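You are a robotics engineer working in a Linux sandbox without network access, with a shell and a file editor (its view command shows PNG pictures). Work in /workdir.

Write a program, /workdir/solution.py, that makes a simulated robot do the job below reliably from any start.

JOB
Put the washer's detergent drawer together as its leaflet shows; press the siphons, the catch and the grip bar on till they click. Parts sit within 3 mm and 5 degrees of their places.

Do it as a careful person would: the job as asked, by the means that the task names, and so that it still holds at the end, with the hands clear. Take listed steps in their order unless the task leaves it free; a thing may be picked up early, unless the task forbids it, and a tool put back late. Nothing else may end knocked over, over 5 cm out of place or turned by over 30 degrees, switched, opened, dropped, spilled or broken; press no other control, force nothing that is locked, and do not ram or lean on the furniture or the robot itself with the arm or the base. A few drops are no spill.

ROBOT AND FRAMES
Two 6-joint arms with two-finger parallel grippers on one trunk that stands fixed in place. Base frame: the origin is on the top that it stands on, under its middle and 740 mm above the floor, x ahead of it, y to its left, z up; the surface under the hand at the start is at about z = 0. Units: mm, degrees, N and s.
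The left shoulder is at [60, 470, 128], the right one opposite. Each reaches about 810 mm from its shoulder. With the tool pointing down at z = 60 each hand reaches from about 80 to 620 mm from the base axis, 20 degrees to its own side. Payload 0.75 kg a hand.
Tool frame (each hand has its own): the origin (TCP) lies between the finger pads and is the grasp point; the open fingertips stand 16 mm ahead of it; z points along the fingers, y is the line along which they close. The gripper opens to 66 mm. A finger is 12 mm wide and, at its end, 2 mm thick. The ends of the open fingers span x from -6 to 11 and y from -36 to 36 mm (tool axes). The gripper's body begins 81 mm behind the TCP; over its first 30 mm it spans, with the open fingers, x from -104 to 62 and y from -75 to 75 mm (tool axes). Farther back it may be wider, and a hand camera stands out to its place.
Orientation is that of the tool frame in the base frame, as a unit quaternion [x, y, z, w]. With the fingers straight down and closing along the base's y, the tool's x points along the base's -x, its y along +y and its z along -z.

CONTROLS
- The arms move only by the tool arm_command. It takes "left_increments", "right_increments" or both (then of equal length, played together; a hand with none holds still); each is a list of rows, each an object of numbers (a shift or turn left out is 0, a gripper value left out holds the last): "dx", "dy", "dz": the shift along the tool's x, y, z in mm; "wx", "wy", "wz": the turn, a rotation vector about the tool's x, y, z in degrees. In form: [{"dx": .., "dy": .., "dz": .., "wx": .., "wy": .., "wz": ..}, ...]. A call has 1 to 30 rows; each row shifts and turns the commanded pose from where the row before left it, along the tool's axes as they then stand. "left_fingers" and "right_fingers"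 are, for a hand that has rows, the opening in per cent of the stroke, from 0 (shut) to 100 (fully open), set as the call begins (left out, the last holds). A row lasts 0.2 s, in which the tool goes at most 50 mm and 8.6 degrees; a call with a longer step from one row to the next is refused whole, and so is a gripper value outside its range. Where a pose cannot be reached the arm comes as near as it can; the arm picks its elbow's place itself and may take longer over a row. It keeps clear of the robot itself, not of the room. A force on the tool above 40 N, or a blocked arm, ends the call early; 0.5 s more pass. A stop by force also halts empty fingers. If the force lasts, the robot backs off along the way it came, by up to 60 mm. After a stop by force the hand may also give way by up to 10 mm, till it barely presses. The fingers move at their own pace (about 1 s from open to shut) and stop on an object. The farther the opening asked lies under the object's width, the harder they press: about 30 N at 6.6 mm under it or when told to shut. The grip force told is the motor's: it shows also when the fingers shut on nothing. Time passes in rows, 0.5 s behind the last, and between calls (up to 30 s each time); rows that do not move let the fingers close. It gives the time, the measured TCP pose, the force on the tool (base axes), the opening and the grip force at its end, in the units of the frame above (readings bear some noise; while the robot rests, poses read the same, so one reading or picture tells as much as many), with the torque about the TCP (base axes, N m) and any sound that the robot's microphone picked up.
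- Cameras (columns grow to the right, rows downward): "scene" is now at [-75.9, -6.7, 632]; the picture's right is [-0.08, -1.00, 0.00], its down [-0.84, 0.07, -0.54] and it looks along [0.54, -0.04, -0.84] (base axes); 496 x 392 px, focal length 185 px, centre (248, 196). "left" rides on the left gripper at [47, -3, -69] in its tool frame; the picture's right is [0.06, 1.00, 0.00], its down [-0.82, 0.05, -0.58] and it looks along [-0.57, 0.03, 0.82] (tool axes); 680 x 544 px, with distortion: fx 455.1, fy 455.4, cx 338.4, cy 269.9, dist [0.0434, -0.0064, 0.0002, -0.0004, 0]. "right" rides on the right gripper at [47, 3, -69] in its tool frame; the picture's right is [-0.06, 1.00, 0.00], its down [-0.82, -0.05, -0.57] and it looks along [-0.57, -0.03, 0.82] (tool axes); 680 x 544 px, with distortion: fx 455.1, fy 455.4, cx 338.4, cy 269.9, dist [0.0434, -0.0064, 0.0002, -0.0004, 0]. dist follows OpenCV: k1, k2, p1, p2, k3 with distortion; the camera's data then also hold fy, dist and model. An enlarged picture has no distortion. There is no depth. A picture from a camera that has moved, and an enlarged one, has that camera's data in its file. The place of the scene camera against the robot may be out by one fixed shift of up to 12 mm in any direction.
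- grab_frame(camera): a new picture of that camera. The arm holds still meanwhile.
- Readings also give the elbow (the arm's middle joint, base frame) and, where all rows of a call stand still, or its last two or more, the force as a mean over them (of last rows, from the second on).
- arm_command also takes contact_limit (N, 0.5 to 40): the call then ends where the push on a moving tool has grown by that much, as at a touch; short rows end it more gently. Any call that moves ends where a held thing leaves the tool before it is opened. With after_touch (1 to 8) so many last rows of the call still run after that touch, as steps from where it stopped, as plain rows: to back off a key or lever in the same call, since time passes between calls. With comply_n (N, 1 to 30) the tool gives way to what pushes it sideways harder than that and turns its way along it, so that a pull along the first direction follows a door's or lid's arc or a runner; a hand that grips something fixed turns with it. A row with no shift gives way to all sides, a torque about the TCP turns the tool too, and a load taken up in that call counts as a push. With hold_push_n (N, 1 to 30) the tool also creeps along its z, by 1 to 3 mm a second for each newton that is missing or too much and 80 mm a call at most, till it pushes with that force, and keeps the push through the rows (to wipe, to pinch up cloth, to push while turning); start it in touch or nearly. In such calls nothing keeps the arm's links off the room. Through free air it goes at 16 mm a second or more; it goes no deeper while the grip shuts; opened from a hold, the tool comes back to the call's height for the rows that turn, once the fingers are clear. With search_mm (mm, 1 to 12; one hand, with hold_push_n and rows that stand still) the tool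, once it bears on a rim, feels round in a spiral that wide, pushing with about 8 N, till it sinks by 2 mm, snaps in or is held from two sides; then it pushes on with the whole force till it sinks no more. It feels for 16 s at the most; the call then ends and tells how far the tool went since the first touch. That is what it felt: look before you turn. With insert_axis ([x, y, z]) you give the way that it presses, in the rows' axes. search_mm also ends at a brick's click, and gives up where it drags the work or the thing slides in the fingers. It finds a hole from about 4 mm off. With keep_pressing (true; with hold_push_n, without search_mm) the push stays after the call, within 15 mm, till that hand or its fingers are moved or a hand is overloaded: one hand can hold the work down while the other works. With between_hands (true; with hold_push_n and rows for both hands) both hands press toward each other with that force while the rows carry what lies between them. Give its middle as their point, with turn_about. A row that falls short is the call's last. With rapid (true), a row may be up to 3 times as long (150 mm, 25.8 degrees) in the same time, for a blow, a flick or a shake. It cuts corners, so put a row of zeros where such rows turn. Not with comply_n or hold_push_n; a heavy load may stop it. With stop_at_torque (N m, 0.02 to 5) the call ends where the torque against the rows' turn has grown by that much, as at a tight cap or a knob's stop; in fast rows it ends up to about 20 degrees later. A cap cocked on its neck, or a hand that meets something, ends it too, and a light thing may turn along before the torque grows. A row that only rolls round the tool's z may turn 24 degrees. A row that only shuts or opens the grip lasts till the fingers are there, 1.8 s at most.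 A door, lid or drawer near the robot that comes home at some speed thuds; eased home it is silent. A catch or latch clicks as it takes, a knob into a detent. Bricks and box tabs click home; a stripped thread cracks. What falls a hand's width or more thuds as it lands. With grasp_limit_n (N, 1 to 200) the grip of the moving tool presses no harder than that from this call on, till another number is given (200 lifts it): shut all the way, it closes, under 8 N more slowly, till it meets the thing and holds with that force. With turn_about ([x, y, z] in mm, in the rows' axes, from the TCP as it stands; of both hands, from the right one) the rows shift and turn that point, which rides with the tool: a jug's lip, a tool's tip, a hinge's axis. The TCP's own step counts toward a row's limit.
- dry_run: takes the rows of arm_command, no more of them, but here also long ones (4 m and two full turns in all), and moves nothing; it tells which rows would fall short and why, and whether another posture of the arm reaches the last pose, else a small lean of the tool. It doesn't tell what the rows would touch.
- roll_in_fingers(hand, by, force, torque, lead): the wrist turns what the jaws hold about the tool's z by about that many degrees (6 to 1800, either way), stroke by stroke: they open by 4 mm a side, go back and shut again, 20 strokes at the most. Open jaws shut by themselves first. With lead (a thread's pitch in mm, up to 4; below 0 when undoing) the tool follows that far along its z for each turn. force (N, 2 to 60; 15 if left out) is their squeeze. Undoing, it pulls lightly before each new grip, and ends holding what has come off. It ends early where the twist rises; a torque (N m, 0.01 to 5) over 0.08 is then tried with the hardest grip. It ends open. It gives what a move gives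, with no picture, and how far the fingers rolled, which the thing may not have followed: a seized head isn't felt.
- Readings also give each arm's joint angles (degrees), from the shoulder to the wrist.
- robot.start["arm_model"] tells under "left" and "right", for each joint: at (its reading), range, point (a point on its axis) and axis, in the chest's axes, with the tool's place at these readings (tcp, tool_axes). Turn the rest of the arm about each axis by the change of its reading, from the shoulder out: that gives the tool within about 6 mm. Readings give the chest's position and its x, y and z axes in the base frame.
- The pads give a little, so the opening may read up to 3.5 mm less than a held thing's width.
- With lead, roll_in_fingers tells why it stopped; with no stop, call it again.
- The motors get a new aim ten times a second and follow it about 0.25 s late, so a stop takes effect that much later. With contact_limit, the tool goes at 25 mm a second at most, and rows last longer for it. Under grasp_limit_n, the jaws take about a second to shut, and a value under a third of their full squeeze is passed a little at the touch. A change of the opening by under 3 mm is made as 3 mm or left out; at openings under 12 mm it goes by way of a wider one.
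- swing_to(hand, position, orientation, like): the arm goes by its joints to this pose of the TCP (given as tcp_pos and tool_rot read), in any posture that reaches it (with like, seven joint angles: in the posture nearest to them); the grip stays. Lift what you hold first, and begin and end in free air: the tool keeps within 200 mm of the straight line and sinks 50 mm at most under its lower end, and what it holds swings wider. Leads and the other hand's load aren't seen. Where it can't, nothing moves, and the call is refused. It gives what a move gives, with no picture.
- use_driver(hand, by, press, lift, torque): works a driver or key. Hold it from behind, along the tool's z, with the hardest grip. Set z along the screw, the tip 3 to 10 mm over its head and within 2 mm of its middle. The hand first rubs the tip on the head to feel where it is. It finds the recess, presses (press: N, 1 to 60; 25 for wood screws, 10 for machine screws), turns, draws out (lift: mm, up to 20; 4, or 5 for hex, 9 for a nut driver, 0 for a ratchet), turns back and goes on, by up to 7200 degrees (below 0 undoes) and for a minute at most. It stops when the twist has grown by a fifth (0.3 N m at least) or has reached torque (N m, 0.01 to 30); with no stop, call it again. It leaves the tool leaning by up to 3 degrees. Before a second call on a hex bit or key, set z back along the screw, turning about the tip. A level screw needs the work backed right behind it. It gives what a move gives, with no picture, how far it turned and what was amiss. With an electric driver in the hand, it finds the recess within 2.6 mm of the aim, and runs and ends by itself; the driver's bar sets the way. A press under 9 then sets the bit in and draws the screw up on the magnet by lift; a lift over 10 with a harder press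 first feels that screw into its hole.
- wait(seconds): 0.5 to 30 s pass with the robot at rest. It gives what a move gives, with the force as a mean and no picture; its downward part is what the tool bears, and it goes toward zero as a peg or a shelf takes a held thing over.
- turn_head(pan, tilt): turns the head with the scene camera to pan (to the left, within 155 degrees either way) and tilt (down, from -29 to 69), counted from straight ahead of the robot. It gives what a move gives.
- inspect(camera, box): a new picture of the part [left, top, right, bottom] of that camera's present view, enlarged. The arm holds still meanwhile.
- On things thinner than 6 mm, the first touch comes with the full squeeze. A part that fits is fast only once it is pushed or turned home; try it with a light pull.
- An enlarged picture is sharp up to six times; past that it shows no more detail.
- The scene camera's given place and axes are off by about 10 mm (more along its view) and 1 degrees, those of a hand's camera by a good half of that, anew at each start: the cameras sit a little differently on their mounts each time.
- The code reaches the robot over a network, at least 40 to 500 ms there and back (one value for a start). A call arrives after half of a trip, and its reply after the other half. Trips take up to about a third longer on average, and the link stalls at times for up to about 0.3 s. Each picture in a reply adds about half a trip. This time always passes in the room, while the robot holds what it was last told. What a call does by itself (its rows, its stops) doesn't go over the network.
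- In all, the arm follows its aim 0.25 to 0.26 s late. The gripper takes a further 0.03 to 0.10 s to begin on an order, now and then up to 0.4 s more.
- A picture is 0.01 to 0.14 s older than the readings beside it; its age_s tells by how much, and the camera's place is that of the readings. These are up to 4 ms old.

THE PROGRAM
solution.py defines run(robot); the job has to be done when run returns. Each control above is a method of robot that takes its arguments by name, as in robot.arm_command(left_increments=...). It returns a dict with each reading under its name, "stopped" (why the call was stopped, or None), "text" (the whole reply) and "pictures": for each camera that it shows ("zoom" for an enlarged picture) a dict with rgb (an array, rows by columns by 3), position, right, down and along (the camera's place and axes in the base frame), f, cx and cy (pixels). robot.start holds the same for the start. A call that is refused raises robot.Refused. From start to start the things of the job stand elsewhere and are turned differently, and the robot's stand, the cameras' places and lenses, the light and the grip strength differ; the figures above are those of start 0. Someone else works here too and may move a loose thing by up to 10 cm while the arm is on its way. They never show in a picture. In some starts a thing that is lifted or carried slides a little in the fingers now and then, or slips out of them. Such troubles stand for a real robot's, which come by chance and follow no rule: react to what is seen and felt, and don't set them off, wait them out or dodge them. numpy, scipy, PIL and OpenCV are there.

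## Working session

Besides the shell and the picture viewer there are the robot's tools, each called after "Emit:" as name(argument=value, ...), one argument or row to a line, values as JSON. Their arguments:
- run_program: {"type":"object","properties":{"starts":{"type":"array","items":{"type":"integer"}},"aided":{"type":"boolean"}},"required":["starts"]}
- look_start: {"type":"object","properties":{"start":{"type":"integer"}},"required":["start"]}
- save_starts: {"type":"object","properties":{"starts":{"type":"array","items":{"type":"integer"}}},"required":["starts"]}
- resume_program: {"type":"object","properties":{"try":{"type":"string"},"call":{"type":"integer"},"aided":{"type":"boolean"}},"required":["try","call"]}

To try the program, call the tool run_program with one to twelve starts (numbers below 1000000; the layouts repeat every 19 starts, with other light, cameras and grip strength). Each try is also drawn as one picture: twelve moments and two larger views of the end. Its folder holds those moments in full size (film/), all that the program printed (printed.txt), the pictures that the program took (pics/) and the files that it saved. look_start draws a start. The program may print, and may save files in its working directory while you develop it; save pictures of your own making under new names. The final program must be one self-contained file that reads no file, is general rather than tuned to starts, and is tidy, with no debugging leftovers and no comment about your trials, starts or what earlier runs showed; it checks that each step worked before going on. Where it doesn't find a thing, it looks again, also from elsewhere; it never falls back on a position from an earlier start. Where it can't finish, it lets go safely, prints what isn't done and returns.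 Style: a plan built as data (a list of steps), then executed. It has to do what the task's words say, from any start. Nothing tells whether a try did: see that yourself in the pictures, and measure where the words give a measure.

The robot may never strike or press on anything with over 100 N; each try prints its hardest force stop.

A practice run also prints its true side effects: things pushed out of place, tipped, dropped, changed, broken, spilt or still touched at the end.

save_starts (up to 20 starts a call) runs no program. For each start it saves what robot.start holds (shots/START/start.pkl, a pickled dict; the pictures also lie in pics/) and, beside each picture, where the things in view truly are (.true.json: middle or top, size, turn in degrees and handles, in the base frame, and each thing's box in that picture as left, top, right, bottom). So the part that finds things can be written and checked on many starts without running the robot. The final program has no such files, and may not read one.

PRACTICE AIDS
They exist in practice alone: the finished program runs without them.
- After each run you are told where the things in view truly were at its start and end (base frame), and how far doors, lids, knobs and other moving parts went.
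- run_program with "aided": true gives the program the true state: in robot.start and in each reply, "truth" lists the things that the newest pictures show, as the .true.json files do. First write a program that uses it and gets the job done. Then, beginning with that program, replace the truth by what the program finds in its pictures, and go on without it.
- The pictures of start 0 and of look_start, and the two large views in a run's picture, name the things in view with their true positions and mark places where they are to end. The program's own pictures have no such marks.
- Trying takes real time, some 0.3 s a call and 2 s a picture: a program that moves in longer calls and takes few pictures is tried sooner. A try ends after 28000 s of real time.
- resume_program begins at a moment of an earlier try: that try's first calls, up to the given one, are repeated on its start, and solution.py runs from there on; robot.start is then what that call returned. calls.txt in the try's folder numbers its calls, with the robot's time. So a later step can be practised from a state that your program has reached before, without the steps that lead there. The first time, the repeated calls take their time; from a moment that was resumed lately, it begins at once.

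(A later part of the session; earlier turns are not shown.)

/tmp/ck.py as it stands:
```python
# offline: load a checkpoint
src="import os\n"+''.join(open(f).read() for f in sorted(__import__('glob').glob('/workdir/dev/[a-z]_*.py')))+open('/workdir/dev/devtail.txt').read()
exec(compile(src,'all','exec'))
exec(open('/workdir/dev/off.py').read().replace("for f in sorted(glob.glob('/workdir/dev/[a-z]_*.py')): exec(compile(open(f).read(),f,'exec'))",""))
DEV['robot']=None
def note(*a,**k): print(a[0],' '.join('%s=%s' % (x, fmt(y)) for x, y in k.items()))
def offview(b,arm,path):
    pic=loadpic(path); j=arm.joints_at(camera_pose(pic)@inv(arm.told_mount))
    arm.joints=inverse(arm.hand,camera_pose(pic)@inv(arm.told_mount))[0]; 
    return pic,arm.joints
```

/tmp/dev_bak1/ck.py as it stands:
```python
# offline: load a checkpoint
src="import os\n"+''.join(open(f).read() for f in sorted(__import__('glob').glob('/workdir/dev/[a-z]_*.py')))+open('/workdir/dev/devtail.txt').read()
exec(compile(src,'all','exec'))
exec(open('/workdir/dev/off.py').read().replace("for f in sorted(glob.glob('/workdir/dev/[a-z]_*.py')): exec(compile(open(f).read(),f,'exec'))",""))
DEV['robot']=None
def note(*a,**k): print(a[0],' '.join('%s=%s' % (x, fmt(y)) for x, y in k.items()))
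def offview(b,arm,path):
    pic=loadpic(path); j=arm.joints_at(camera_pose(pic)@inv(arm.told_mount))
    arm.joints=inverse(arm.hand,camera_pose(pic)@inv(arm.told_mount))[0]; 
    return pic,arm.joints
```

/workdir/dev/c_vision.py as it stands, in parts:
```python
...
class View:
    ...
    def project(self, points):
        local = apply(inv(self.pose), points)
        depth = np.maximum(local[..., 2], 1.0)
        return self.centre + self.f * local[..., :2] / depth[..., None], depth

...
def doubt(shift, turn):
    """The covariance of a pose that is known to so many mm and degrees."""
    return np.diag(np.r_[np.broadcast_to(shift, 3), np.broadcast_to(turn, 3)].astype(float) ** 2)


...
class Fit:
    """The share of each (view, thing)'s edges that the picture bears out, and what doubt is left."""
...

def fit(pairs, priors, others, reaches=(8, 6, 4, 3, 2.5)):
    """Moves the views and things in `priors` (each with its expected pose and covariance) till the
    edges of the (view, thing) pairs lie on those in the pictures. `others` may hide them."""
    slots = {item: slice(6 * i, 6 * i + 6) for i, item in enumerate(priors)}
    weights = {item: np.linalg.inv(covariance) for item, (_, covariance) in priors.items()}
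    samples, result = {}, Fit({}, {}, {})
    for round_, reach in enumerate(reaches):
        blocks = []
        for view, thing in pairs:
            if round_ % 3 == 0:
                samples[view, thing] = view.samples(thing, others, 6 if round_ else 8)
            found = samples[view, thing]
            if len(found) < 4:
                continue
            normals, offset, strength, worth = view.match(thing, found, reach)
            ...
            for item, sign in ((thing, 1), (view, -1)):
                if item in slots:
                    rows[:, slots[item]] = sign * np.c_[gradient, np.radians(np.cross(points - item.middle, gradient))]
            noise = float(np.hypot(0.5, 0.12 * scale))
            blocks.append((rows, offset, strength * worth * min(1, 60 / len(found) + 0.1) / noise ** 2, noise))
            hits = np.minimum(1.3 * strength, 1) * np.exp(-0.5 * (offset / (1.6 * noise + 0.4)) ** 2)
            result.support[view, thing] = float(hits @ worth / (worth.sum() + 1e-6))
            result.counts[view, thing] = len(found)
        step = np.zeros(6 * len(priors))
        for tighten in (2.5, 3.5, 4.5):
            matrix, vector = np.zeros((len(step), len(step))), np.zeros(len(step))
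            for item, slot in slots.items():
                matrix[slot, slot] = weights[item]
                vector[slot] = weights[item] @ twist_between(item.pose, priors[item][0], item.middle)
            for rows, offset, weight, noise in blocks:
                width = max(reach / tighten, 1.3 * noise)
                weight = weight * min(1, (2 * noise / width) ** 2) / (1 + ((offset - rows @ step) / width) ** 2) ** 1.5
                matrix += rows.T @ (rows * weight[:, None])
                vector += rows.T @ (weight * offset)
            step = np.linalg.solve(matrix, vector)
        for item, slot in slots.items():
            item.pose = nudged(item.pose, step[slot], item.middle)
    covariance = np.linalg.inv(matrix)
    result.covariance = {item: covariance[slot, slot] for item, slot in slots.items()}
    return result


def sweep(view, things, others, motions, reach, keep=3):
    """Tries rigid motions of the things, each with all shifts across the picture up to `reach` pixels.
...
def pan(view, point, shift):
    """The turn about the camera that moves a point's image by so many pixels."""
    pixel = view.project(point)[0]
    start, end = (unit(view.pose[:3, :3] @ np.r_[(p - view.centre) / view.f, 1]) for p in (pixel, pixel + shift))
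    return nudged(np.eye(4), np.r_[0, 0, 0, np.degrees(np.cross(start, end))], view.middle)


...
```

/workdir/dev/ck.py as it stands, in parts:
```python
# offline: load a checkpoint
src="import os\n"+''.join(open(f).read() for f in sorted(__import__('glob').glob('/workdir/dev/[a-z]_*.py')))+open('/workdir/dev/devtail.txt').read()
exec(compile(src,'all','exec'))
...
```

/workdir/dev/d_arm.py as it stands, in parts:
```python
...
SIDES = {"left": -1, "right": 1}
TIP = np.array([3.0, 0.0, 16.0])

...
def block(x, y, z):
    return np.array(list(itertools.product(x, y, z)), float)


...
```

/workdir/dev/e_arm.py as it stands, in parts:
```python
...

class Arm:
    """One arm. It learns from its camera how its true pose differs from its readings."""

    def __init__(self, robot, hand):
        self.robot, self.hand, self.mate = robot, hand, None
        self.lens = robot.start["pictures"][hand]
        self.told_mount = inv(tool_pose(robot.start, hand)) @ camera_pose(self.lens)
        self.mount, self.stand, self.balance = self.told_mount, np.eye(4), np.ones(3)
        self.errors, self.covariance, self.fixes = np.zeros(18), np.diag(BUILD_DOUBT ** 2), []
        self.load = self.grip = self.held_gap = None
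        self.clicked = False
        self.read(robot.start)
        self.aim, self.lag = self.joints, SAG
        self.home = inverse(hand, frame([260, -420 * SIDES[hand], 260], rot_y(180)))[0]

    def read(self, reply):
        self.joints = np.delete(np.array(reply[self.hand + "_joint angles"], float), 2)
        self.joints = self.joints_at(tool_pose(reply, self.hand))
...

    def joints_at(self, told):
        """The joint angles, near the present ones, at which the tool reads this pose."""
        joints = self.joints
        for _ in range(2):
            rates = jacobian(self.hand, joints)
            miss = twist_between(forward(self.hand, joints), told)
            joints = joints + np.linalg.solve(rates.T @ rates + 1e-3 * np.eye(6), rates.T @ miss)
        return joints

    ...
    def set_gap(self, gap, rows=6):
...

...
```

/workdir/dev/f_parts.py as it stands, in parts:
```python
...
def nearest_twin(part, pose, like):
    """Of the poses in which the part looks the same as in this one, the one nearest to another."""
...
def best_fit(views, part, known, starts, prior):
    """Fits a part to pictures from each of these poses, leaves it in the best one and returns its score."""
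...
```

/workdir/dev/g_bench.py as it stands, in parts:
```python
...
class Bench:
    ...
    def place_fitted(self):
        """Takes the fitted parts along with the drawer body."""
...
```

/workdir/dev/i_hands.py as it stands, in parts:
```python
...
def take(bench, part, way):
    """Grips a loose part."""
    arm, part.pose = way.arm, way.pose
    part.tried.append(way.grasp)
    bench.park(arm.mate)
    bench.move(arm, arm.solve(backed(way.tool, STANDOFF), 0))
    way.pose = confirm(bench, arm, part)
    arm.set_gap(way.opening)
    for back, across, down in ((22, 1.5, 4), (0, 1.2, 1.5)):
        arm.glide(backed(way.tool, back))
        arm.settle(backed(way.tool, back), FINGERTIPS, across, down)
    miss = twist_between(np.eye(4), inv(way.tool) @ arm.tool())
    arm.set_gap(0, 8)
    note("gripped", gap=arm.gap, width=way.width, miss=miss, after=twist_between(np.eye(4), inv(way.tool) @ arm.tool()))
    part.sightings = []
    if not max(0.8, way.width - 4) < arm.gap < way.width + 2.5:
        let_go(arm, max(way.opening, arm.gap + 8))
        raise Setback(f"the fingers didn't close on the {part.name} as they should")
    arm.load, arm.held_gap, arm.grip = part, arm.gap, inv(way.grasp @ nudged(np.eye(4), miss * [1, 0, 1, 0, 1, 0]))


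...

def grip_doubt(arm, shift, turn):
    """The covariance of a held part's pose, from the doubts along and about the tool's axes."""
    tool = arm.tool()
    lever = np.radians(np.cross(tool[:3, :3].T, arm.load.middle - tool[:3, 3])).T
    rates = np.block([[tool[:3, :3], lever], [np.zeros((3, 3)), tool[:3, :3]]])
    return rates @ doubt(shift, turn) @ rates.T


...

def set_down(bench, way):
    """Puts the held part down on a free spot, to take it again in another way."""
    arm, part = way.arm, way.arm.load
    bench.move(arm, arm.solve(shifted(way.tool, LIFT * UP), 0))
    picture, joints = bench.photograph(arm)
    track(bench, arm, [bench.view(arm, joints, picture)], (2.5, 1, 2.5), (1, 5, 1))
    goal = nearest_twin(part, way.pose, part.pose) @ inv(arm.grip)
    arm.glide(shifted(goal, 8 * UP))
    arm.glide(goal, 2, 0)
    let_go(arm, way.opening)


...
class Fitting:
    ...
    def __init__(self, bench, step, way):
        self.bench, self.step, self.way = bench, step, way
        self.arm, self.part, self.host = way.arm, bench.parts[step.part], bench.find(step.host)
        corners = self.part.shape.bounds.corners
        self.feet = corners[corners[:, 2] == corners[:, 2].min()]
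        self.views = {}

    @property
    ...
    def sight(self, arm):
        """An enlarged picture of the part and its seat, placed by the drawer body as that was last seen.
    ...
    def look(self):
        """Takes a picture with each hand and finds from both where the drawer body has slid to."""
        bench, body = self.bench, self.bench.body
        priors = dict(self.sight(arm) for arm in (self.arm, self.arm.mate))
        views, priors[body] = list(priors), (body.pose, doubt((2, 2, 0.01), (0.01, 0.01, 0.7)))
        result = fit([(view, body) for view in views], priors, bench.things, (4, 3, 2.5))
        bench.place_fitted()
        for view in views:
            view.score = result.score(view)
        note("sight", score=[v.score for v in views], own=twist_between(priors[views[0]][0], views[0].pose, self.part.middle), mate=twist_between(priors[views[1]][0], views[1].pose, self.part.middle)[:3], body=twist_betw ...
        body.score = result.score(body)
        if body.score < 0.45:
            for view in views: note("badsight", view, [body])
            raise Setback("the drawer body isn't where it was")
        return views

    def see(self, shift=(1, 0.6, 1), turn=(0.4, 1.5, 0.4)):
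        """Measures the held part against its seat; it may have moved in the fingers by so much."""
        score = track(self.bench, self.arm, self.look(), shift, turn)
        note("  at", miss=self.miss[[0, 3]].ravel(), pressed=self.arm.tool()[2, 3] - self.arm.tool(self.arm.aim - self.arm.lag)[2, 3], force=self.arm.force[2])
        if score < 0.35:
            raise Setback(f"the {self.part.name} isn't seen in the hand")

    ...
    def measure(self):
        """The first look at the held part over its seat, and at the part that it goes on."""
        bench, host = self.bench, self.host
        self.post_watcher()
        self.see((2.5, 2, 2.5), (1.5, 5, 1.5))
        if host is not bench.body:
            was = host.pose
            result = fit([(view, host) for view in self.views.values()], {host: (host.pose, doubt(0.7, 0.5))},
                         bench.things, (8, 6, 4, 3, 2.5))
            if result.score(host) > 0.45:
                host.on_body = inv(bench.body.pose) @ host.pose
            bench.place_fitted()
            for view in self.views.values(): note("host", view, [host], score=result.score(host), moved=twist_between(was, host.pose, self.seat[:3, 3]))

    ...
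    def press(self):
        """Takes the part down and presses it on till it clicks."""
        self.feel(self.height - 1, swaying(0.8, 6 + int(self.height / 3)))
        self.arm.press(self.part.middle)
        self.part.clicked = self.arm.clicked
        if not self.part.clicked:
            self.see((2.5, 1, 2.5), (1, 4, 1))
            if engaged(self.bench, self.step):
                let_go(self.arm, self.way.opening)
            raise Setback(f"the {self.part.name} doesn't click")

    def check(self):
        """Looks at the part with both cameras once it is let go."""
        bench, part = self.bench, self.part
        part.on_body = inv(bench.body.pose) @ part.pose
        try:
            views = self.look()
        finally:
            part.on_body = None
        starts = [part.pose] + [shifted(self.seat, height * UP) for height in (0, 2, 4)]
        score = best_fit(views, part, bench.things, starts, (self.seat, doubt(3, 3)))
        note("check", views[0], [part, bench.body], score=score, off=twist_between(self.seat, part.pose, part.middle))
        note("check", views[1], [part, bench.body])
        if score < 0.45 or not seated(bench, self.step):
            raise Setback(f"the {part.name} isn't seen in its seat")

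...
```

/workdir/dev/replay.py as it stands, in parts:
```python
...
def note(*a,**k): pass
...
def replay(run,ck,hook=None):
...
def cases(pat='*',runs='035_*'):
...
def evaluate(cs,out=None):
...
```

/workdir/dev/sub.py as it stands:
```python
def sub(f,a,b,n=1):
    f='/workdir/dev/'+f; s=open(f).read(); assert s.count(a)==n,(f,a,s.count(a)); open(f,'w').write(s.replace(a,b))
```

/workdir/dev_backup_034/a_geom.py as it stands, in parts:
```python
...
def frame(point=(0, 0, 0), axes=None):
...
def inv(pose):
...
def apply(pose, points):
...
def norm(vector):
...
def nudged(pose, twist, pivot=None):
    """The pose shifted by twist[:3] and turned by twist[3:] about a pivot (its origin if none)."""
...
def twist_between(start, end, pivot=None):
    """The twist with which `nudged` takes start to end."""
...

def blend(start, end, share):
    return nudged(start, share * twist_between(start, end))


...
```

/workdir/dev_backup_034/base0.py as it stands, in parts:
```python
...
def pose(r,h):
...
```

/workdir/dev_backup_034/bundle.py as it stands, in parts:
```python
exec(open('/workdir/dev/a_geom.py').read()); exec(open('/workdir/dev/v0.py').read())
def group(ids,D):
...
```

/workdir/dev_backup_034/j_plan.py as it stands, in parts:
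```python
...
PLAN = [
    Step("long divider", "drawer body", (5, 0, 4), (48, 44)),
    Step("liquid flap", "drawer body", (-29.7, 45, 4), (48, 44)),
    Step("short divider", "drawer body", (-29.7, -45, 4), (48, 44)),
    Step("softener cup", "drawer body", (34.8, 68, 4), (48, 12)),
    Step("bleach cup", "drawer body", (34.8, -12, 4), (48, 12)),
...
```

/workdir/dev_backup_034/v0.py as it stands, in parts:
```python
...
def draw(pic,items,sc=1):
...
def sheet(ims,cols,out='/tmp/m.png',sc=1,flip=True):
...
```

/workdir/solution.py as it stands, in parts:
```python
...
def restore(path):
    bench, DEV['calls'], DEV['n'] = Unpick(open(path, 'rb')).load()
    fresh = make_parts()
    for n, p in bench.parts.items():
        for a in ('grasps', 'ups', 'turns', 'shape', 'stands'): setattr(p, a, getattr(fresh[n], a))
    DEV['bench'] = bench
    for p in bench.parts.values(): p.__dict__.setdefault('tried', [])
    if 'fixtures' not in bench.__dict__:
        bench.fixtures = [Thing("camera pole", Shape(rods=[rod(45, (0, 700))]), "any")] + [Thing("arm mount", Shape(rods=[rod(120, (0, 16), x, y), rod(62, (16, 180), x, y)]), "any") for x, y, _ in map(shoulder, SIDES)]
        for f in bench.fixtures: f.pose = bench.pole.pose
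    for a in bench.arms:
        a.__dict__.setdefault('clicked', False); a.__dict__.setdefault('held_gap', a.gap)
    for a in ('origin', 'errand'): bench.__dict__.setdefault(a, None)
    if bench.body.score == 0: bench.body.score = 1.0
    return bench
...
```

```bash
cd /workdir && sed -i '/^t=time.time(); evaluate/d' /tmp/r2.py && cat > /tmp/r3.py <<'E'
exec(open('/tmp/r2.py').read())
def hook(F,row):
    if row['held']:
        tool=F.views[F.arm].pose@inv(F.arm.mount); nominal=tool@inv(F.way.grasp); p=nearest_twin(F.part,F.part.pose,nominal)
        row['grip']=twist_between(inv(tool)@nominal,inv(tool)@p,np.array([3,0,8.]))
def _one(c): return (c[0],)+replay(*c,hook)
R=evaluate(cases(),'/tmp/R3.pkl')
for s in PLAN:
    print(s.part)
    for run,n,rows in R:
        if n==s.part:
            g=np.array([r['grip'] for r in rows if r['held']]); print('   ',run[-2:],'first',g[0],'median',np.median(g,0)[[1,3,5]],'sd',g.std(0)[[1,3,5]])
E
OPENBLAS_NUM_THREADS=1 timeout 570 python3 /tmp/r3.py host | tail -n +11
```

```text
long divider
    45 first [ 2.5  -0.02  3.17  0.59 -0.31 -0.04] median [-0.02  0.58 -0.04] sd [0.07 0.12 0.1 ]
    47 first [ 4.09 -0.07 11.58  0.16 -0.03  0.36] median [-0.07  0.19  0.22] sd [0.03 0.19 0.18]
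    48 first [ 1.3  -0.01  0.11  0.31 -0.4   0.33] median [0.04 0.32 0.29] sd [0.02 0.08 0.11]
    49 first [ 0.53  0.02  0.38  0.26 -0.28  0.07] median [0.03 0.25 0.1 ] sd [0.05 0.11 0.04]
    50 first [ 0.46 -0.08 -2.17 -0.33 -0.25  0.01] median [-0.08 -0.28 -0.09] sd [0.03 0.12 0.1 ]
    51 first [-1.63  0.11 -2.63  0.11 -0.07  0.03] median [0.12 0.11 0.03] sd [0.07 0.05 0.04]
    53 first [-0.56  0.04 -1.74  0.2  -0.18  0.02] median [0.02 0.16 0.06] sd [0.04 0.12 0.05]
    54 first [ 1.77  0.07  1.2   0.27 -0.39  0.11] median [0.06 0.24 0.11] sd [0.06 0.23 0.08]
    55 first [ 0.66  0.05 -0.36  0.38 -0.5   0.02] median [0.05 0.33 0.02] sd [0.05 0.31 0.07]
    56 first [ 0.97  0.32 -1.54 -0.75 -0.22 -0.1 ] median [ 0.31 -0.75 -0.09] sd [0.1  0.26 0.09]
liquid flap
    45 first [ 0.25 -0.31 -0.81 -0.42 -0.07  0.36] median [-0.06  1.    0.08] sd [0.11 0.75 0.15]
    47 first [-0.44  0.02 -0.06 -0.34  0.16 -0.41] median [-0.13 -0.36 -0.17] sd [0.09 0.25 0.31]
    48 first [-1.74 -0.31  3.2  -0.15  0.83  0.32] median [-0.25 -0.07  0.3 ] sd [0.04 0.31 0.06]
    49 first [ 0.91 -0.23 -1.68 -0.09  0.28  0.25] median [-0.17 -0.05  0.09] sd [0.05 0.09 0.1 ]
    50 first [ 1.01  0.02 -2.63 -1.13 -0.57 -0.8 ] median [-0.03 -1.14 -0.54] sd [0.07 0.15 0.18]
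    51 first [-0.55 -0.05 -0.35  1.24 -0.42  0.32] median [-0.25 -0.02  0.16] sd [0.08 0.5  0.09]
    53 first [ 0.08 -0.12 -0.77 -0.16  0.06 -0.24] median [-0.12 -0.11 -0.24] sd [0.16 0.19 0.41]
    54 first [-0.13 -0.12 -2.08  0.17  0.4   0.43] median [0.11 1.25 0.79] sd [0.11 0.6  0.28]
    55 first [-0.52 -0.05 -0.47  0.19  0.47  0.05] median [ 0.    0.1  -0.01] sd [0.02 0.57 0.23]
    56 first [ 0.06 -0.09 -0.2  -0.28  0.23 -0.18] median [-0.1  -0.26 -0.15] sd [0.08 0.24 0.03]
short divider
    45 first [ 0.97 -0.13 -0.66 -0.2   0.12  0.06] median [-0.1  -0.38 -0.08] sd [0.06 0.18 0.25]
    47 first [-0.96 -0.27  0.51 -0.26  0.21 -0.21] median [-0.1  -0.19 -0.2 ] sd [0.18 0.24 0.11]
    48 first [-2.81 -0.52  2.35 -2.36  1.85 -0.87] median [-0.14 -0.09  0.04] sd [0.19 0.83 0.42]
    49 first [ 0.27 -0.32 -1.06 -0.28  0.19  0.07] median [-0.15 -0.19  0.18] sd [0.17 0.36 0.13]
    50 first [-0.29 -1.12 -0.98 -0.43  0.05 -0.24] median [-1.73 -0.74 -0.31] sd [0.52 0.35 0.64]
    51 first [-1.04 -0.33 -0.49 -0.28 -0.16 -0.13] median [-0.08  0.02 -0.07] sd [0.12 0.3  0.18]
    53 first [-0.28 -0.31 -0.83 -0.33  0.29 -0.02] median [-0.13 -0.25  0.11] sd [0.15 0.36 0.12]
    54 first [ 1.01 -0.12 -1.99 -0.02  0.47 -0.04] median [-0.18 -0.02 -0.03] sd [0.14 0.32 0.16]
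    55 first [-1.07 -0.17 -0.19 -0.98  1.2  -0.48] median [-0.05 -0.16  0.02] sd [0.22 0.6  0.34]
    56 first [-0.77 -0.34 -0.33  0.08 -0.04 -0.07] median [-0.23 -0.06 -0.09] sd [0.11 0.2  0.23]
softener cup
    45 first [-0.39 -0.04 -0.    0.17 -0.12  0.21] median [-0.03  0.07  0.14] sd [0.03 0.07 0.07]
    47 first [-0.15  0.19 -0.11  1.21  0.58  0.49] median [0.16 1.21 0.54] sd [0.12 0.04 0.07]
    48 first [ 1.65  0.06 -1.54  0.39  0.22  0.33] median [0.08 0.37 0.3 ] sd [0.27 0.14 0.06]
    49 first [1.04 0.17 0.18 0.85 0.98 0.36] median [0.17 0.83 0.39] sd [0.01 0.07 0.05]
    50 first [ 0.68  0.38 -2.36 -0.1  -0.88 -0.07] median [ 0.19  0.   -0.07] sd [0.11 0.13 0.09]
    51 first [ 0.19 -0.05  0.38 -0.28 -0.18  0.09] median [-0.06 -0.18  0.08] sd [0.03 0.05 0.06]
    53 first [-1.68 -0.03  1.91  0.21 -0.11  0.17] median [-0.03  0.18  0.17] sd [0.04 0.02 0.05]
    54 first [ 0.77  0.09 -0.13  0.27 -0.04  0.15] median [-0.02  0.25  0.18] sd [0.07 0.06 0.04]
    55 first [0.18 0.17 0.52 1.   0.31 0.61] median [0.14 1.31 0.68] sd [0.02 0.16 0.04]
    56 first [ 0.69 -0.09 -0.58 -0.94  0.07  0.37] median [-0.08 -0.91  0.4 ] sd [0.03 0.13 0.07]
bleach cup
    45 first [3.92 0.05 4.4  0.58 0.24 0.42] median [0.1  0.44 0.29] sd [0.03 0.12 0.06]
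    47 first [-4.42 -0.06  4.99  0.04  1.1   0.22] median [-0.09  0.08  0.27] sd [0.03 0.04 0.05]
    48 first [-0.71 -0.05  3.18 -0.06  2.74  0.23] median [0.1  0.36 0.63] sd [0.16 0.5  0.28]
    49 first [-0.59 -0.05 -0.89  0.05 -0.01  0.24] median [-0.05  0.04  0.22] sd [0.04 0.05 0.05]
    50 first [ 0.36  0.02 -1.38  1.4   0.83  0.45] median [0.06 0.67 0.2 ] sd [0.05 0.21 0.15]
    51 first [-0.29 -0.04 -0.53 -0.21  0.24  0.03] median [-0.05 -0.09  0.17] sd [0.19 0.3  0.1 ]
    53 first [ 0.3  -0.01 -1.2   0.08 -0.24  0.17] median [-0.08  0.06  0.17] sd [0.05 0.09 0.06]
    54 first [-0.   -0.13  0.02 -0.05 -0.39  0.41] median [-0.09 -0.02  0.31] sd [0.07 0.05 0.07]
    55 first [-0.01  1.46  0.23  0.26 -0.16  0.18] median [2.84 0.04 0.2 ] sd [0.45 0.09 0.1 ]
    56 first [ 0.24  0.16 -0.54  0.68 -0.24  0.29] median [0.15 0.38 0.18] sd [0.04 0.12 0.04]
softener siphon
    45 first [-0.28  0.02  0.04 -0.44 -2.92  0.37] median [ 0.01 -0.44  0.37] sd [0.01 0.15 0.13]
    47 first [-0.78  0.09  0.15  0.38  0.74  0.32] median [0.08 0.37 0.31] sd [0.01 0.01 0.01]
    48 first [-1.17  0.07  0.62  0.18  0.21  0.21] median [0.05 0.16 0.19] sd [0.02 0.04 0.05]
    49 first [ 0.34  0.07 -0.97  0.21  0.17 -0.18] median [ 0.07  0.27 -0.23] sd [0.01 0.04 0.04]
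    50 first [ 2.87  0.02  3.14 -0.01  0.24  0.  ] median [ 0.02 -0.01  0.  ] sd [0.02 0.03 0.03]
    51 first [-0.56 -0.02  1.25 -0.47 -0.34 -0.39] median [-0.   -0.38 -0.32] sd [0.03 0.05 0.04]
    53 first [ 0.77 -0.28 -0.77 -0.08 -5.39  0.06] median [-0.03 -0.01  0.01] sd [0.1  0.04 0.03]
    54 first [ 1.86  0.08  1.11 -0.03 -0.13  0.02] median [ 0.07 -0.03  0.03] sd [0.01 0.01 0.01]
    55 first [-1.81 -0.04  0.67  0.36 -0.43  0.3 ] median [-0.    0.35  0.3 ] sd [0.05 0.02 0.02]
    56 first [ 1.28  0.06 -0.5  -0.37  0.17  0.31] median [ 0.07 -0.23  0.2 ] sd [0.01 0.09 0.07]
bleach siphon
    45 first [-0.13  0.08 -1.18  0.24 -0.3  -0.2 ] median [ 0.05  0.22 -0.18] sd [0.03 0.04 0.03]
    47 first [ 1.1   0.06  0.85  0.01  0.59 -0.01] median [ 0.06  0.03 -0.04] sd [0.02 0.03 0.04]
    48 first [ 0.63 -0.07 -1.28 -0.04 -0.37 -0.03] median [-0.06 -0.04 -0.03] sd [0.01 0.03 0.02]
    49 first [ 0.41  0.04 -0.17 -0.01  0.07  0.02] median [ 0.02 -0.04  0.05] sd [0.02 0.02 0.02]
    50 first [-0.2   0.04  0.96  0.19 -1.14 -0.11] median [ 0.02  0.17 -0.1 ] sd [0.01 0.02 0.01]
    51 first [ 1.21  0.08 -1.88 -0.23 -0.23  0.2 ] median [ 0.05 -0.14  0.12] sd [0.01 0.04 0.04]
    53 first [ 0.08  0.03 -0.34 -0.14 -0.13  0.12] median [ 0.02 -0.18  0.15] sd [0.03 0.04 0.03]
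    54 first [ 1.67  0.02 -1.05  0.13 -0.38  0.08] median [0.02 0.04 0.02] sd [0.03 0.06 0.04]
    55 first [-0.08  0.18 -1.73  0.51  0.08 -0.42] median [ 0.15  0.49 -0.41] sd [0.04 0.03 0.03]
    56 first [-0.05  0.09 -0.82 -0.42  0.64  0.35] median [ 0.1  -0.41  0.34] sd [0.   0.01 0.  ]
release catch
    45 first [ 0.33 -0.14  0.73 -1.14  0.54 -0.16] median [-0.07 -0.97 -0.2 ] sd [0.04 0.08 0.02]
    47 first [-1.42 -0.87  0.78  0.11  0.85 -0.22] median [-0.87  0.15 -0.13] sd [0.22 0.06 0.05]
    48 first [-0.45 -0.3  -1.03 -0.07 -1.96  0.42] median [-0.35 -0.24  0.1 ] sd [0.14 0.19 0.18]
    49 first [ 0.42 -0.06  0.23 -1.18  0.1  -0.3 ] median [ 0.05 -0.88 -0.17] sd [0.75 0.45 0.21]
    50 first [-1.34 -0.06  1.98 -0.29 -2.21 -0.4 ] median [ 0.28 -0.21 -0.37] sd [0.41 0.16 0.06]
    51 first [ 0.19 -0.06 -0.44 -0.76 -0.25 -0.08] median [-0.01 -0.68 -0.07] sd [0.06 0.12 0.03]
    53 first [-1.03 -0.22 -1.43 -0.99  0.29 -0.15] median [-0.15 -0.42 -0.06] sd [0.3  0.3  0.09]
    54 first [ 0.05  0.23  0.66  0.47 -2.61  0.41] median [ 0.28 -0.25 -0.02] sd [0.1  0.32 0.19]
    55 first [-1.02  0.3  -0.87 -0.84 -0.08 -0.09] median [ 0.27 -0.68 -0.08] sd [0.15 0.18 0.05]
    56 first [ 0.76  0.04 -0.3   0.   -1.33  0.27] median [-0.04 -0.1   0.17] sd [0.07 0.15 0.19]
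front panel
    45 first [-0.63  0.01  7.67  0.06  0.38 -0.24] median [ 0.01  0.21 -0.23] sd [0.02 0.31 0.02]
    47 first [ 0.49 -0.1  -0.23 -0.92 -0.3  -0.23] median [-0.08 -0.93 -0.49] sd [0.01 0.22 0.12]
    48 first [-1.09 -0.1  -0.57 -0.03  0.05 -0.27] median [-0.12 -0.12 -0.3 ] sd [0.02 0.37 0.02]
    49 first [-0.59 -0.15  0.7   0.43 -0.38 -0.05] median [-0.1   0.37 -0.16] sd [0.02 0.16 0.07]
    50 first [ 0.17 -0.08  0.79 -0.16  0.05  0.11] median [-0.06 -0.14 -0.  ] sd [0.01 0.14 0.05]
    51 first [ 0.35 -0.21 -1.31 -1.05  0.34 -0.29] median [-0.2  -0.95 -0.43] sd [0.1  0.12 0.09]
    53 first [-0.57 -0.12 -0.48 -0.2  -0.25 -0.17] median [-0.13 -0.27 -0.32] sd [0.01 0.29 0.06]
    54 first [ 1.86 -0.07  3.09 -0.32  0.54 -0.19] median [-0.06 -0.39 -0.14] sd [0.01 0.28 0.05]
    55 first [-0.13 -0.07  0.41 -0.07  0.35 -0.47] median [-0.06 -0.26 -0.56] sd [0.02 0.09 0.05]
    56 first [ 0.24 -0.03  1.36 -0.09  0.16  0.02] median [-0.04 -0.05 -0.08] sd [0.01 0.1  0.05]
grip bar
    45 first [ 0.34  0.07 -0.4   0.48 -0.06 -0.28] median [-0.07  0.82 -0.52] sd [0.14 0.29 0.22]
    47 first [ 1.38  0.23 -1.13  3.24 -0.47 -0.8 ] median [ 0.25  4.36 -0.97] sd [0.03 0.51 0.09]
    48 first [-0.33  0.48  0.44  4.38 -0.9  -0.9 ] median [ 0.04  5.46 -1.35] sd [0.18 0.43 0.22]
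    49 first [ 3.3  -0.36 -4.13  5.65  0.17 -1.14] median [-0.2   6.48 -1.52] sd [0.11 0.47 0.11]
    50 first [ 2.09 -0.24 -2.    2.01  0.2  -0.26] median [-0.22  2.79 -0.4 ] sd [0.02 0.43 0.1 ]
    51 first [ 2.28  2.14 -3.14  5.22  0.12 -0.04] median [ 2.07  6.64 -0.1 ] sd [0.37 0.46 0.12]
    53 first [0.12 0.15 0.81 0.67 0.18 0.06] median [ 0.17  0.68 -0.04] sd [0.11 0.33 0.17]
    54 first [ 2.08  0.29 -3.27  4.19  0.04 -1.13] median [ 0.2   2.48 -0.9 ] sd [0.14 0.87 0.08]
    55 first [ 3.62  0.33 -3.52  3.5  -0.01 -0.37] median [ 0.34  3.76 -0.56] sd [0.12 0.17 0.16]
    56 first [ 1.85  0.49  1.63  6.35 -0.17 -1.17] median [ 0.63  6.35 -1.15] sd [0.08 0.32 0.1 ]
```

```bash
cd /workdir && cp -r dev dev_backup_035 && python3 - <<'E'
exec(open('/workdir/dev/sub.py').read())
sub('a_geom.py','''def blend(start, end, share):''','''def carried(pivot, point):
    """The matrix that takes a small twist about a pivot to the same motion about another point."""
    return np.block([[np.eye(3), np.radians(np.cross(np.eye(3), point - pivot)).T], [np.zeros((3, 3)), np.eye(3)]])


def blend(start, end, share):''')
sub('c_vision.py','''def fit(pairs, priors, others, reaches=(8, 6, 4, 3, 2.5)):
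    """Moves the views and things in `priors` (each with its expected pose and covariance) till the
    edges of the (view, thing) pairs lie on those in the pictures. `others` may hide them."""
    slots = {item: slice(6 * i, 6 * i + 6) for i, item in enumerate(priors)}
    weights = {item: np.linalg.inv(covariance) for item, (_, covariance) in priors.items()}
    samples, result = {}, Fit({}, {}, {})
''','''def expectations(priors, slots, riders):
    """The normal equations that draw each item toward its expected pose."""
    matrix, vector = np.zeros((6 * len(slots),) * 2), np.zeros(6 * len(slots))
    for item, (expected, covariance) in priors.items():
        rows = np.eye(len(vector))[slots[item]]
        if item in riders:
            expected = riders[item].pose @ expected
            rows[:, slots[riders[item]]] = -carried(riders[item].middle, item.middle)
        weighted = rows.T @ np.linalg.inv(covariance)
        matrix += weighted @ rows
        vector += weighted @ twist_between(item.pose, expected, item.middle)
    return matrix, vector


def fit(pairs, priors, others, reaches=(8, 6, 4, 3, 2.5), riders=()):
    """Moves the views and things in `priors` (each with its expected pose and covariance) till the
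    edges of the (view, thing) pairs lie on those in the pictures. `others` may hide them.
    `riders` maps a thing to the view in whose frame its expected pose is given."""
    slots = {item: slice(6 * i, 6 * i + 6) for i, item in enumerate(priors)}
    samples, result = {}, Fit({}, {}, {})
''')
sub('c_vision.py','''        step = np.zeros(6 * len(priors))
        for tighten in (2.5, 3.5, 4.5):
            matrix, vector = np.zeros((len(step), len(step))), np.zeros(len(step))
            for item, slot in slots.items():
                matrix[slot, slot] = weights[item]
                vector[slot] = weights[item] @ twist_between(item.pose, priors[item][0], item.middle)
            for rows, offset, weight, noise in blocks:
                width = max(reach / tighten, 1.3 * noise)
                weight = weight * min(1, (2 * noise / width) ** 2) / (1 + ((offset - rows @ step) / width) ** 2) ** 1.5
                matrix += rows.T @ (rows * weight[:, None])
                vector += rows.T @ (weight * offset)
''','''        step, expected = np.zeros(6 * len(priors)), expectations(priors, slots, riders)
        for tighten in (2.5, 3.5, 4.5):
            matrix, vector = expected
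            for rows, offset, weight, noise in blocks:
                width = max(reach / tighten, 1.3 * noise)
                weight = weight * min(1, (2 * noise / width) ** 2) / (1 + ((offset - rows @ step) / width) ** 2) ** 1.5
                matrix = matrix + rows.T @ (rows * weight[:, None])
                vector = vector + rows.T @ (weight * offset)
''')
s=open('/workdir/dev/i_hands.py').read()
i=s.index('def grip_doubt'); j=s.index('def set_down')
s=s[:i]+'''def grip_doubt(arm, slide, swivel):
    """The covariance of a held part's pose, if it may have slid and swivelled so far between the pads."""
    tool = arm.tool()
    rates = carried(apply(tool, PADS), arm.load.middle) @ np.kron(np.eye(2), tool[:3, :3])
    return rates @ doubt((slide, 0.2, slide), (0.5, swivel, 0.3)) @ rates.T


def track(bench, arm, views, slide, swivel):
    """Finds what the arm holds in pictures, the first by its own camera. It may be off by so much between
    the pads, or by much more if it has slid. Returns the score."""
    part, tool, view = arm.load, views[0].pose @ inv(arm.mount), views[-1]
    expected = tool @ arm.hold
    best = 0.0, expected
    for slide, swivel, lead in ((slide, swivel, 0), (6, 20, 0.07)):
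        part.pose, steps = expected, int(swivel * np.radians(part.shape.radius) / 0.6)
        covariance = grip_doubt(arm, slide, swivel) + doubt(0.2, 0.1)
        motions = [nudged(np.eye(4), np.r_[0, 0, 0, angle * tool[:3, 1]], apply(tool, PADS))
                   for angle in np.linspace(-2.5, 2.5, 2 * steps + 1) * swivel * (steps > 0)]
        reach = 2.5 * slide * view.f / norm(part.middle - view.middle) + 4
        starts = [pan(view, part.middle, pixels) @ motion @ expected
                  for motion, pixels in sweep(view, [part], bench.things, motions, reach)]
        starts = [tool @ between_pads(arm.hold, inv(tool) @ start) for start in starts]
        score = best_fit(views, part, bench.things, [expected] + starts, (expected, covariance))
        if lead: note("widetrack", score=score, before=best[0], moved=twist_between(expected, part.pose, part.middle))
        if score > best[0] + lead:
            best = score, part.pose
        if score > 0.64:
            break
    score, part.pose = best
    note("tracked", moved=twist_between(expected, part.pose, part.middle))
    arm.note_grip(views[0])
    return score


'''+s[j:]
open('/workdir/dev/i_hands.py','w').write(s)
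sub('i_hands.py','''    arm.load, arm.held_gap, arm.grip = part, arm.gap, inv(way.grasp @ nudged(np.eye(4), miss * [1, 0, 1, 0, 1, 0]))''',
'''    arm.load, arm.held_gap = part, arm.gap
    arm.grip = arm.hold = between_pads(inv(way.grasp), reached)''')
sub('i_hands.py','''    miss = twist_between(np.eye(4), inv(way.tool) @ arm.tool())
    arm.set_gap(0, 8)
''','''    reached = inv(arm.tool()) @ way.pose
    miss = twist_between(np.eye(4), inv(way.tool) @ arm.tool())
    arm.set_gap(0, 8)
''')
sub('i_hands.py','[bench.view(arm, joints, picture)], (2.5, 1, 2.5), (1, 5, 1))','[bench.view(arm, joints, picture)], 2.5, 5)')
sub('i_hands.py','self.see((2.5, 2, 2.5), (1.5, 5, 1.5))','self.see(2.5, 5)')
sub('i_hands.py','self.see((2.5, 1, 2.5), (1, 4, 1))','self.see(2.5, 4)')
sub('e_arm.py','''class Arm:
    """One arm. It learns from its camera how its true pose differs from its readings."""
''','''def between_pads(hold, like):
    """A part's pose in the tool frame, slid and swivelled between the pads to be as near as can be to another."""
    return nudged(hold, twist_between(hold, like, PADS) * [1, 0, 1, 0, 1, 0], PADS)


class Arm:
    """One arm. It learns from its camera how its true pose differs from its readings. What it holds, its load,
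    has the pose `hold` in the true tool frame, and `grip` in the tool frame as the joints tell it."""
''')
sub('e_arm.py','self.load = self.grip = self.held_gap = None','self.load = self.hold = self.grip = self.held_gap = None')
sub('e_arm.py','''    def joints_at(self, told):''','''    def note_grip(self, view):
        """Takes in the load's pose, as measured along with this view of the arm's own camera."""
        self.hold = between_pads(self.hold, self.mount @ inv(view.pose) @ self.load.pose)
        self.grip = inv(self.tool()) @ self.load.pose

    def joints_at(self, told):''')
sub('d_arm.py','TIP = np.array([3.0, 0.0, 16.0])','TIP, PADS = np.array([3.0, 0.0, 16.0]), np.array([3.0, 0.0, 8.0])')
sub('i_hands.py','''        """Takes a picture with each hand and finds from both where the drawer body has slid to."""
        bench, body = self.bench, self.bench.body
        priors = dict(self.sight(arm) for arm in (self.arm, self.arm.mate))
''','''        """Takes a picture with each hand and finds from both where the drawer body has slid to."""
        bench, body = self.bench, self.bench.body
        self.priors = priors = dict(self.sight(arm) for arm in (self.arm, self.arm.mate))
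''')
sub('i_hands.py','''    def see(self, shift=(1, 0.6, 1), turn=(0.4, 1.5, 0.4)):
        """Measures the held part against its seat; it may have moved in the fingers by so much."""
        score = track(self.bench, self.arm, self.look(), shift, turn)
''','''    def reconcile(self, views, prior, riders=()):
        """Fits both cameras, the drawer body, the part and what it goes on to the pictures at once."""
        bench, host = self.bench, self.host
        priors = {host: (host.pose, doubt(0.4, 0.3)), **self.priors, self.part: prior}
        things = [thing for thing in priors if thing not in views]
        fit(list(itertools.product(views, things)), priors, bench.things, (4, 3, 2.5), riders)
        if host is not bench.body:
            host.on_body = inv(bench.body.pose) @ host.pose
        bench.place_fitted()

    def see(self, slide=1.0, swivel=1.5):
        """Measures the held part against its seat; it may have moved between the pads by so much."""
        arm, views = self.arm, self.look()
        score = track(self.bench, arm, views, slide, swivel)
        self.reconcile(views, (inv(arm.mount) @ arm.hold, grip_doubt(arm, slide, swivel)), {self.part: views[0]})
        arm.note_grip(views[0])
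        for v in views: note("track", v, [self.part, self.bench.body], score=score)
''')
sub('i_hands.py','''        score = best_fit(views, part, bench.things, starts, (self.seat, doubt(3, 3)))
''','''        score = best_fit(views, part, bench.things, starts, (self.seat, doubt(3, 3)))
        self.reconcile(views, (self.seat, doubt(3, 3)))
''')
sub('i_hands.py','        self.views = {}\n','        self.views, self.priors = {}, {}\n')
sub('devtail.txt',"a.__dict__.setdefault('clicked', False);","a.__dict__.setdefault('hold', a.grip); a.__dict__.setdefault('clicked', False);")
E
cat > /tmp/r3.py <<'E'
exec(open('/workdir/dev/replay.py').read())
def hook(F,row):
    if row['held']:
        tool=F.views[F.arm].pose@inv(F.arm.mount); nominal=tool@inv(F.way.grasp); p=nearest_twin(F.part,F.part.pose,nominal)
        row['grip']=twist_between(inv(tool)@nominal,inv(tool)@p,np.array([3,0,8.]))
def _one(c): return (c[0],)+replay(*c,hook)
R=evaluate(cases(sys.argv[1]),'/tmp/R3.pkl')
for s in PLAN:
    for run,n,rows in R:
        if n==s.part:
            g=np.array([r['grip'] for r in rows if r['held']])
            if (abs(g[:,[1,3,5]]).max(0)>[0.6,1.5,1]).any(): print('   ',n,run[-2:],'first',g[0],'median',np.median(g,0)[[1,3,5]],'sd',g.std(0)[[1,3,5]])
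E
OPENBLAS_NUM_THREADS=1 timeout 570 python3 /tmp/r3.py '*'
```

```text
long divider     held n=25 mean [-0.12 -0.1 ] rms [0.43 0.62] max [0.97 1.62] | check mean [ 0.5   0.16 -0.05  0.05 -0.51  0.06] rms [0.58 0.37 0.11 0.08 0.51 0.14] bad 0
liquid flap      held n=29 mean [-0.5   0.28] rms [0.91 0.83] max [1.74 1.76] | check mean [ 0.65 -0.16 -0.34 -0.22  0.04 -0.05] rms [0.74 0.4  0.73 0.36 0.38 0.22] bad 0
short divider    held n=29 mean [-0.44 -0.06] rms [0.81 0.52] max [1.53 1.05] | check mean [ 0.67 -0.43 -0.04  0.05 -0.1  -0.21] rms [0.89 0.48 0.09 0.32 0.17 0.41] bad 0
softener cup     held n=25 mean [-0.4  -0.21] rms [0.8  0.57] max [1.51 0.86] | check mean [ 0.78  0.47 -0.06  0.09  0.12  0.02] rms [0.83 0.5  0.08 0.09 0.14 0.17] bad 0
bleach cup       held n=26 mean [-0.38 -0.1 ] rms [0.71 0.54] max [1.5  1.34] | check mean [ 0.6   0.38 -0.13  0.02  0.07  0.11] rms [0.74 0.6  0.16 0.04 0.14 0.24] bad 0
softener siphon  held n=8 mean [ 0.23 -0.2 ] rms [0.51 0.46] max [0.83 0.73] | check mean [ 0.21  0.02 -0.06  0.03 -0.43 -0.  ] rms [0.9  0.09 0.11 0.17 0.58 0.  ] bad 0
bleach siphon    held n=8 mean [0.67 0.19] rms [0.91 0.9 ] max [1.72 2.41] | check mean [-0.14  0.05  0.02 -0.04 -0.16 -0.  ] rms [0.34 0.12 0.14 0.18 0.28 0.  ] bad 0
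release catch    held n=10 mean [ 0.23 -0.03] rms [0.66 0.37] max [1.25 0.59] | check mean [ 0.18  0.15  0.66 -0.01 -0.5   0.49] rms [0.6  0.3  0.68 0.28 0.71 0.58] bad 0
front panel      held n=26 mean [0.14 0.28] rms [0.33 0.37] max [0.66 0.64] | check mean [-0.35 -0.32  0.31  0.11  0.13  0.13] rms [0.49 0.46 0.33 0.13 0.14 0.15] bad 0
grip bar         held n=9 mean [-0.55 -1.63] rms [1.11 1.91] max [2.5  3.29] | check mean [ 0.45  1.29 -0.9  -0.31 -0.12 -0.02] rms [1.21 1.96 1.16 2.41 0.37 0.68] bad 1
    grip bar 51 first [ 1.74 -0.34 -2.82 -1.6   0.09  0.1 ] median [ 0.   -0.52  0.08] sd [0.15 0.9  0.08]
```

```bash
cd /workdir && cat > /tmp/r4.py <<'E'
exec(open('/workdir/dev/replay.py').read())
ims=[];lab=[]
def hook(F,row):
    print(row['call'],row['held'],row['off'], 'host',twist_between(F.bench.body.pose@frame(PLAN[8].seat),F.host.pose))
    if row['call']==C[0] or not row['held']:
        for v in F.views.values():
            im=draw(v,[F.part,F.host],2,F.bench.things)
            c=(v.project(F.part.middle)[0]*2).astype(int); x0=np.clip(c[0]-450,0,1360-900); y0=np.clip(c[1]-300,0,1088-600)
            ims.append(im[y0:y0+600,x0:x0+900].copy()); lab.append(row['call'])
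run=sys.argv[1]; C=[int(sys.argv[2])]
replay(*cases('grip_bar',run)[0],hook)
sheet(ims,2,labels=lab)
E
OPENBLAS_NUM_THREADS=1 python3 /tmp/r4.py 035_start49 521
```

```text
517 True [-2.78 -0.62 27.03  0.14 -0.02 -0.17] host [ 0.34 -0.51  0.12 -0.25  0.03 -0.01]
521 True [ 2.31  0.75 11.79  5.07 -0.63 -0.57] host [-0.01 -1.1   0.45 -0.21  0.12  0.18]
524 True [ 3.09  2.17  8.14  5.63 -0.49 -0.45] host [-0.09 -1.23  0.54 -0.14  0.2   0.32]
527 True [ 1.97  2.2   7.95  5.91 -0.13 -0.08] host [-0.01 -1.31  0.55 -0.1   0.2   0.3 ]
530 True [ 2.04  1.98  7.95  6.47 -0.19 -0.29] host [-0.01 -1.37  0.54 -0.09  0.28  0.41]
533 True [ 2.11  1.91  7.94  6.65 -0.17 -0.26] host [-0.03 -1.38  0.56 -0.08  0.27  0.39]
536 True [ 2.27  1.82  7.93  6.87 -0.13 -0.17] host [-0.03 -1.26  0.53 -0.1   0.26  0.35]
539 True [ 2.09  1.08 19.42  7.15  0.1  -0.11] host [-0.02 -1.27  0.58 -0.18  0.21  0.26]
543 True [ 2.49  1.71 11.98  6.54 -0.36 -0.23] host [-0.02 -1.28  0.52 -0.2   0.23  0.24]
546 True [ 1.9   2.87  8.1   6.77 -0.03  0.31] host [-0.03 -1.33  0.54 -0.19  0.23  0.23]
549 True [ 2.3   2.24  8.03  6.63  0.07 -0.14] host [ 0.01 -1.34  0.5  -0.15  0.2   0.21]
552 True [2.34 2.16 8.01 6.61 0.09 0.06] host [ 0.04 -1.3   0.49 -0.14  0.2   0.22]
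555 True [ 2.79  1.6   7.82  6.51  0.02 -0.2 ] host [-0.08 -0.74  0.55 -0.28  0.28  0.34]
558 True [2.79 1.55 7.89 6.27 0.   0.14] host [-0.04 -1.15  0.45 -0.13  0.28  0.34]
561 True [ 3.62  0.29 20.57  6.52  0.23  0.34] host [-0.06 -1.26  0.59 -0.17  0.24  0.29]
565 True [ 3.49  1.77 13.35  6.35 -0.25  0.27] host [-0.06 -1.21  0.52 -0.18  0.25  0.26]
568 True [ 1.33  2.38  8.19  6.29 -0.09  0.04] host [-0.07 -1.22  0.54 -0.16  0.25  0.28]
571 True [ 1.52  0.98  6.08  6.47  0.35 -0.34] host [-0.18 -0.75  0.77 -0.32  0.32  0.44]
574 True [ 1.05  1.06  1.29  6.09 -0.1  -0.01] host [-0.14 -1.02  0.59 -0.32  0.34  0.23]
585 False [-0.14  0.21 -0.44  0.03 -0.1  -0.29] host [-0.3  -0.41  0.39 -0.28  0.35  0.37]
```

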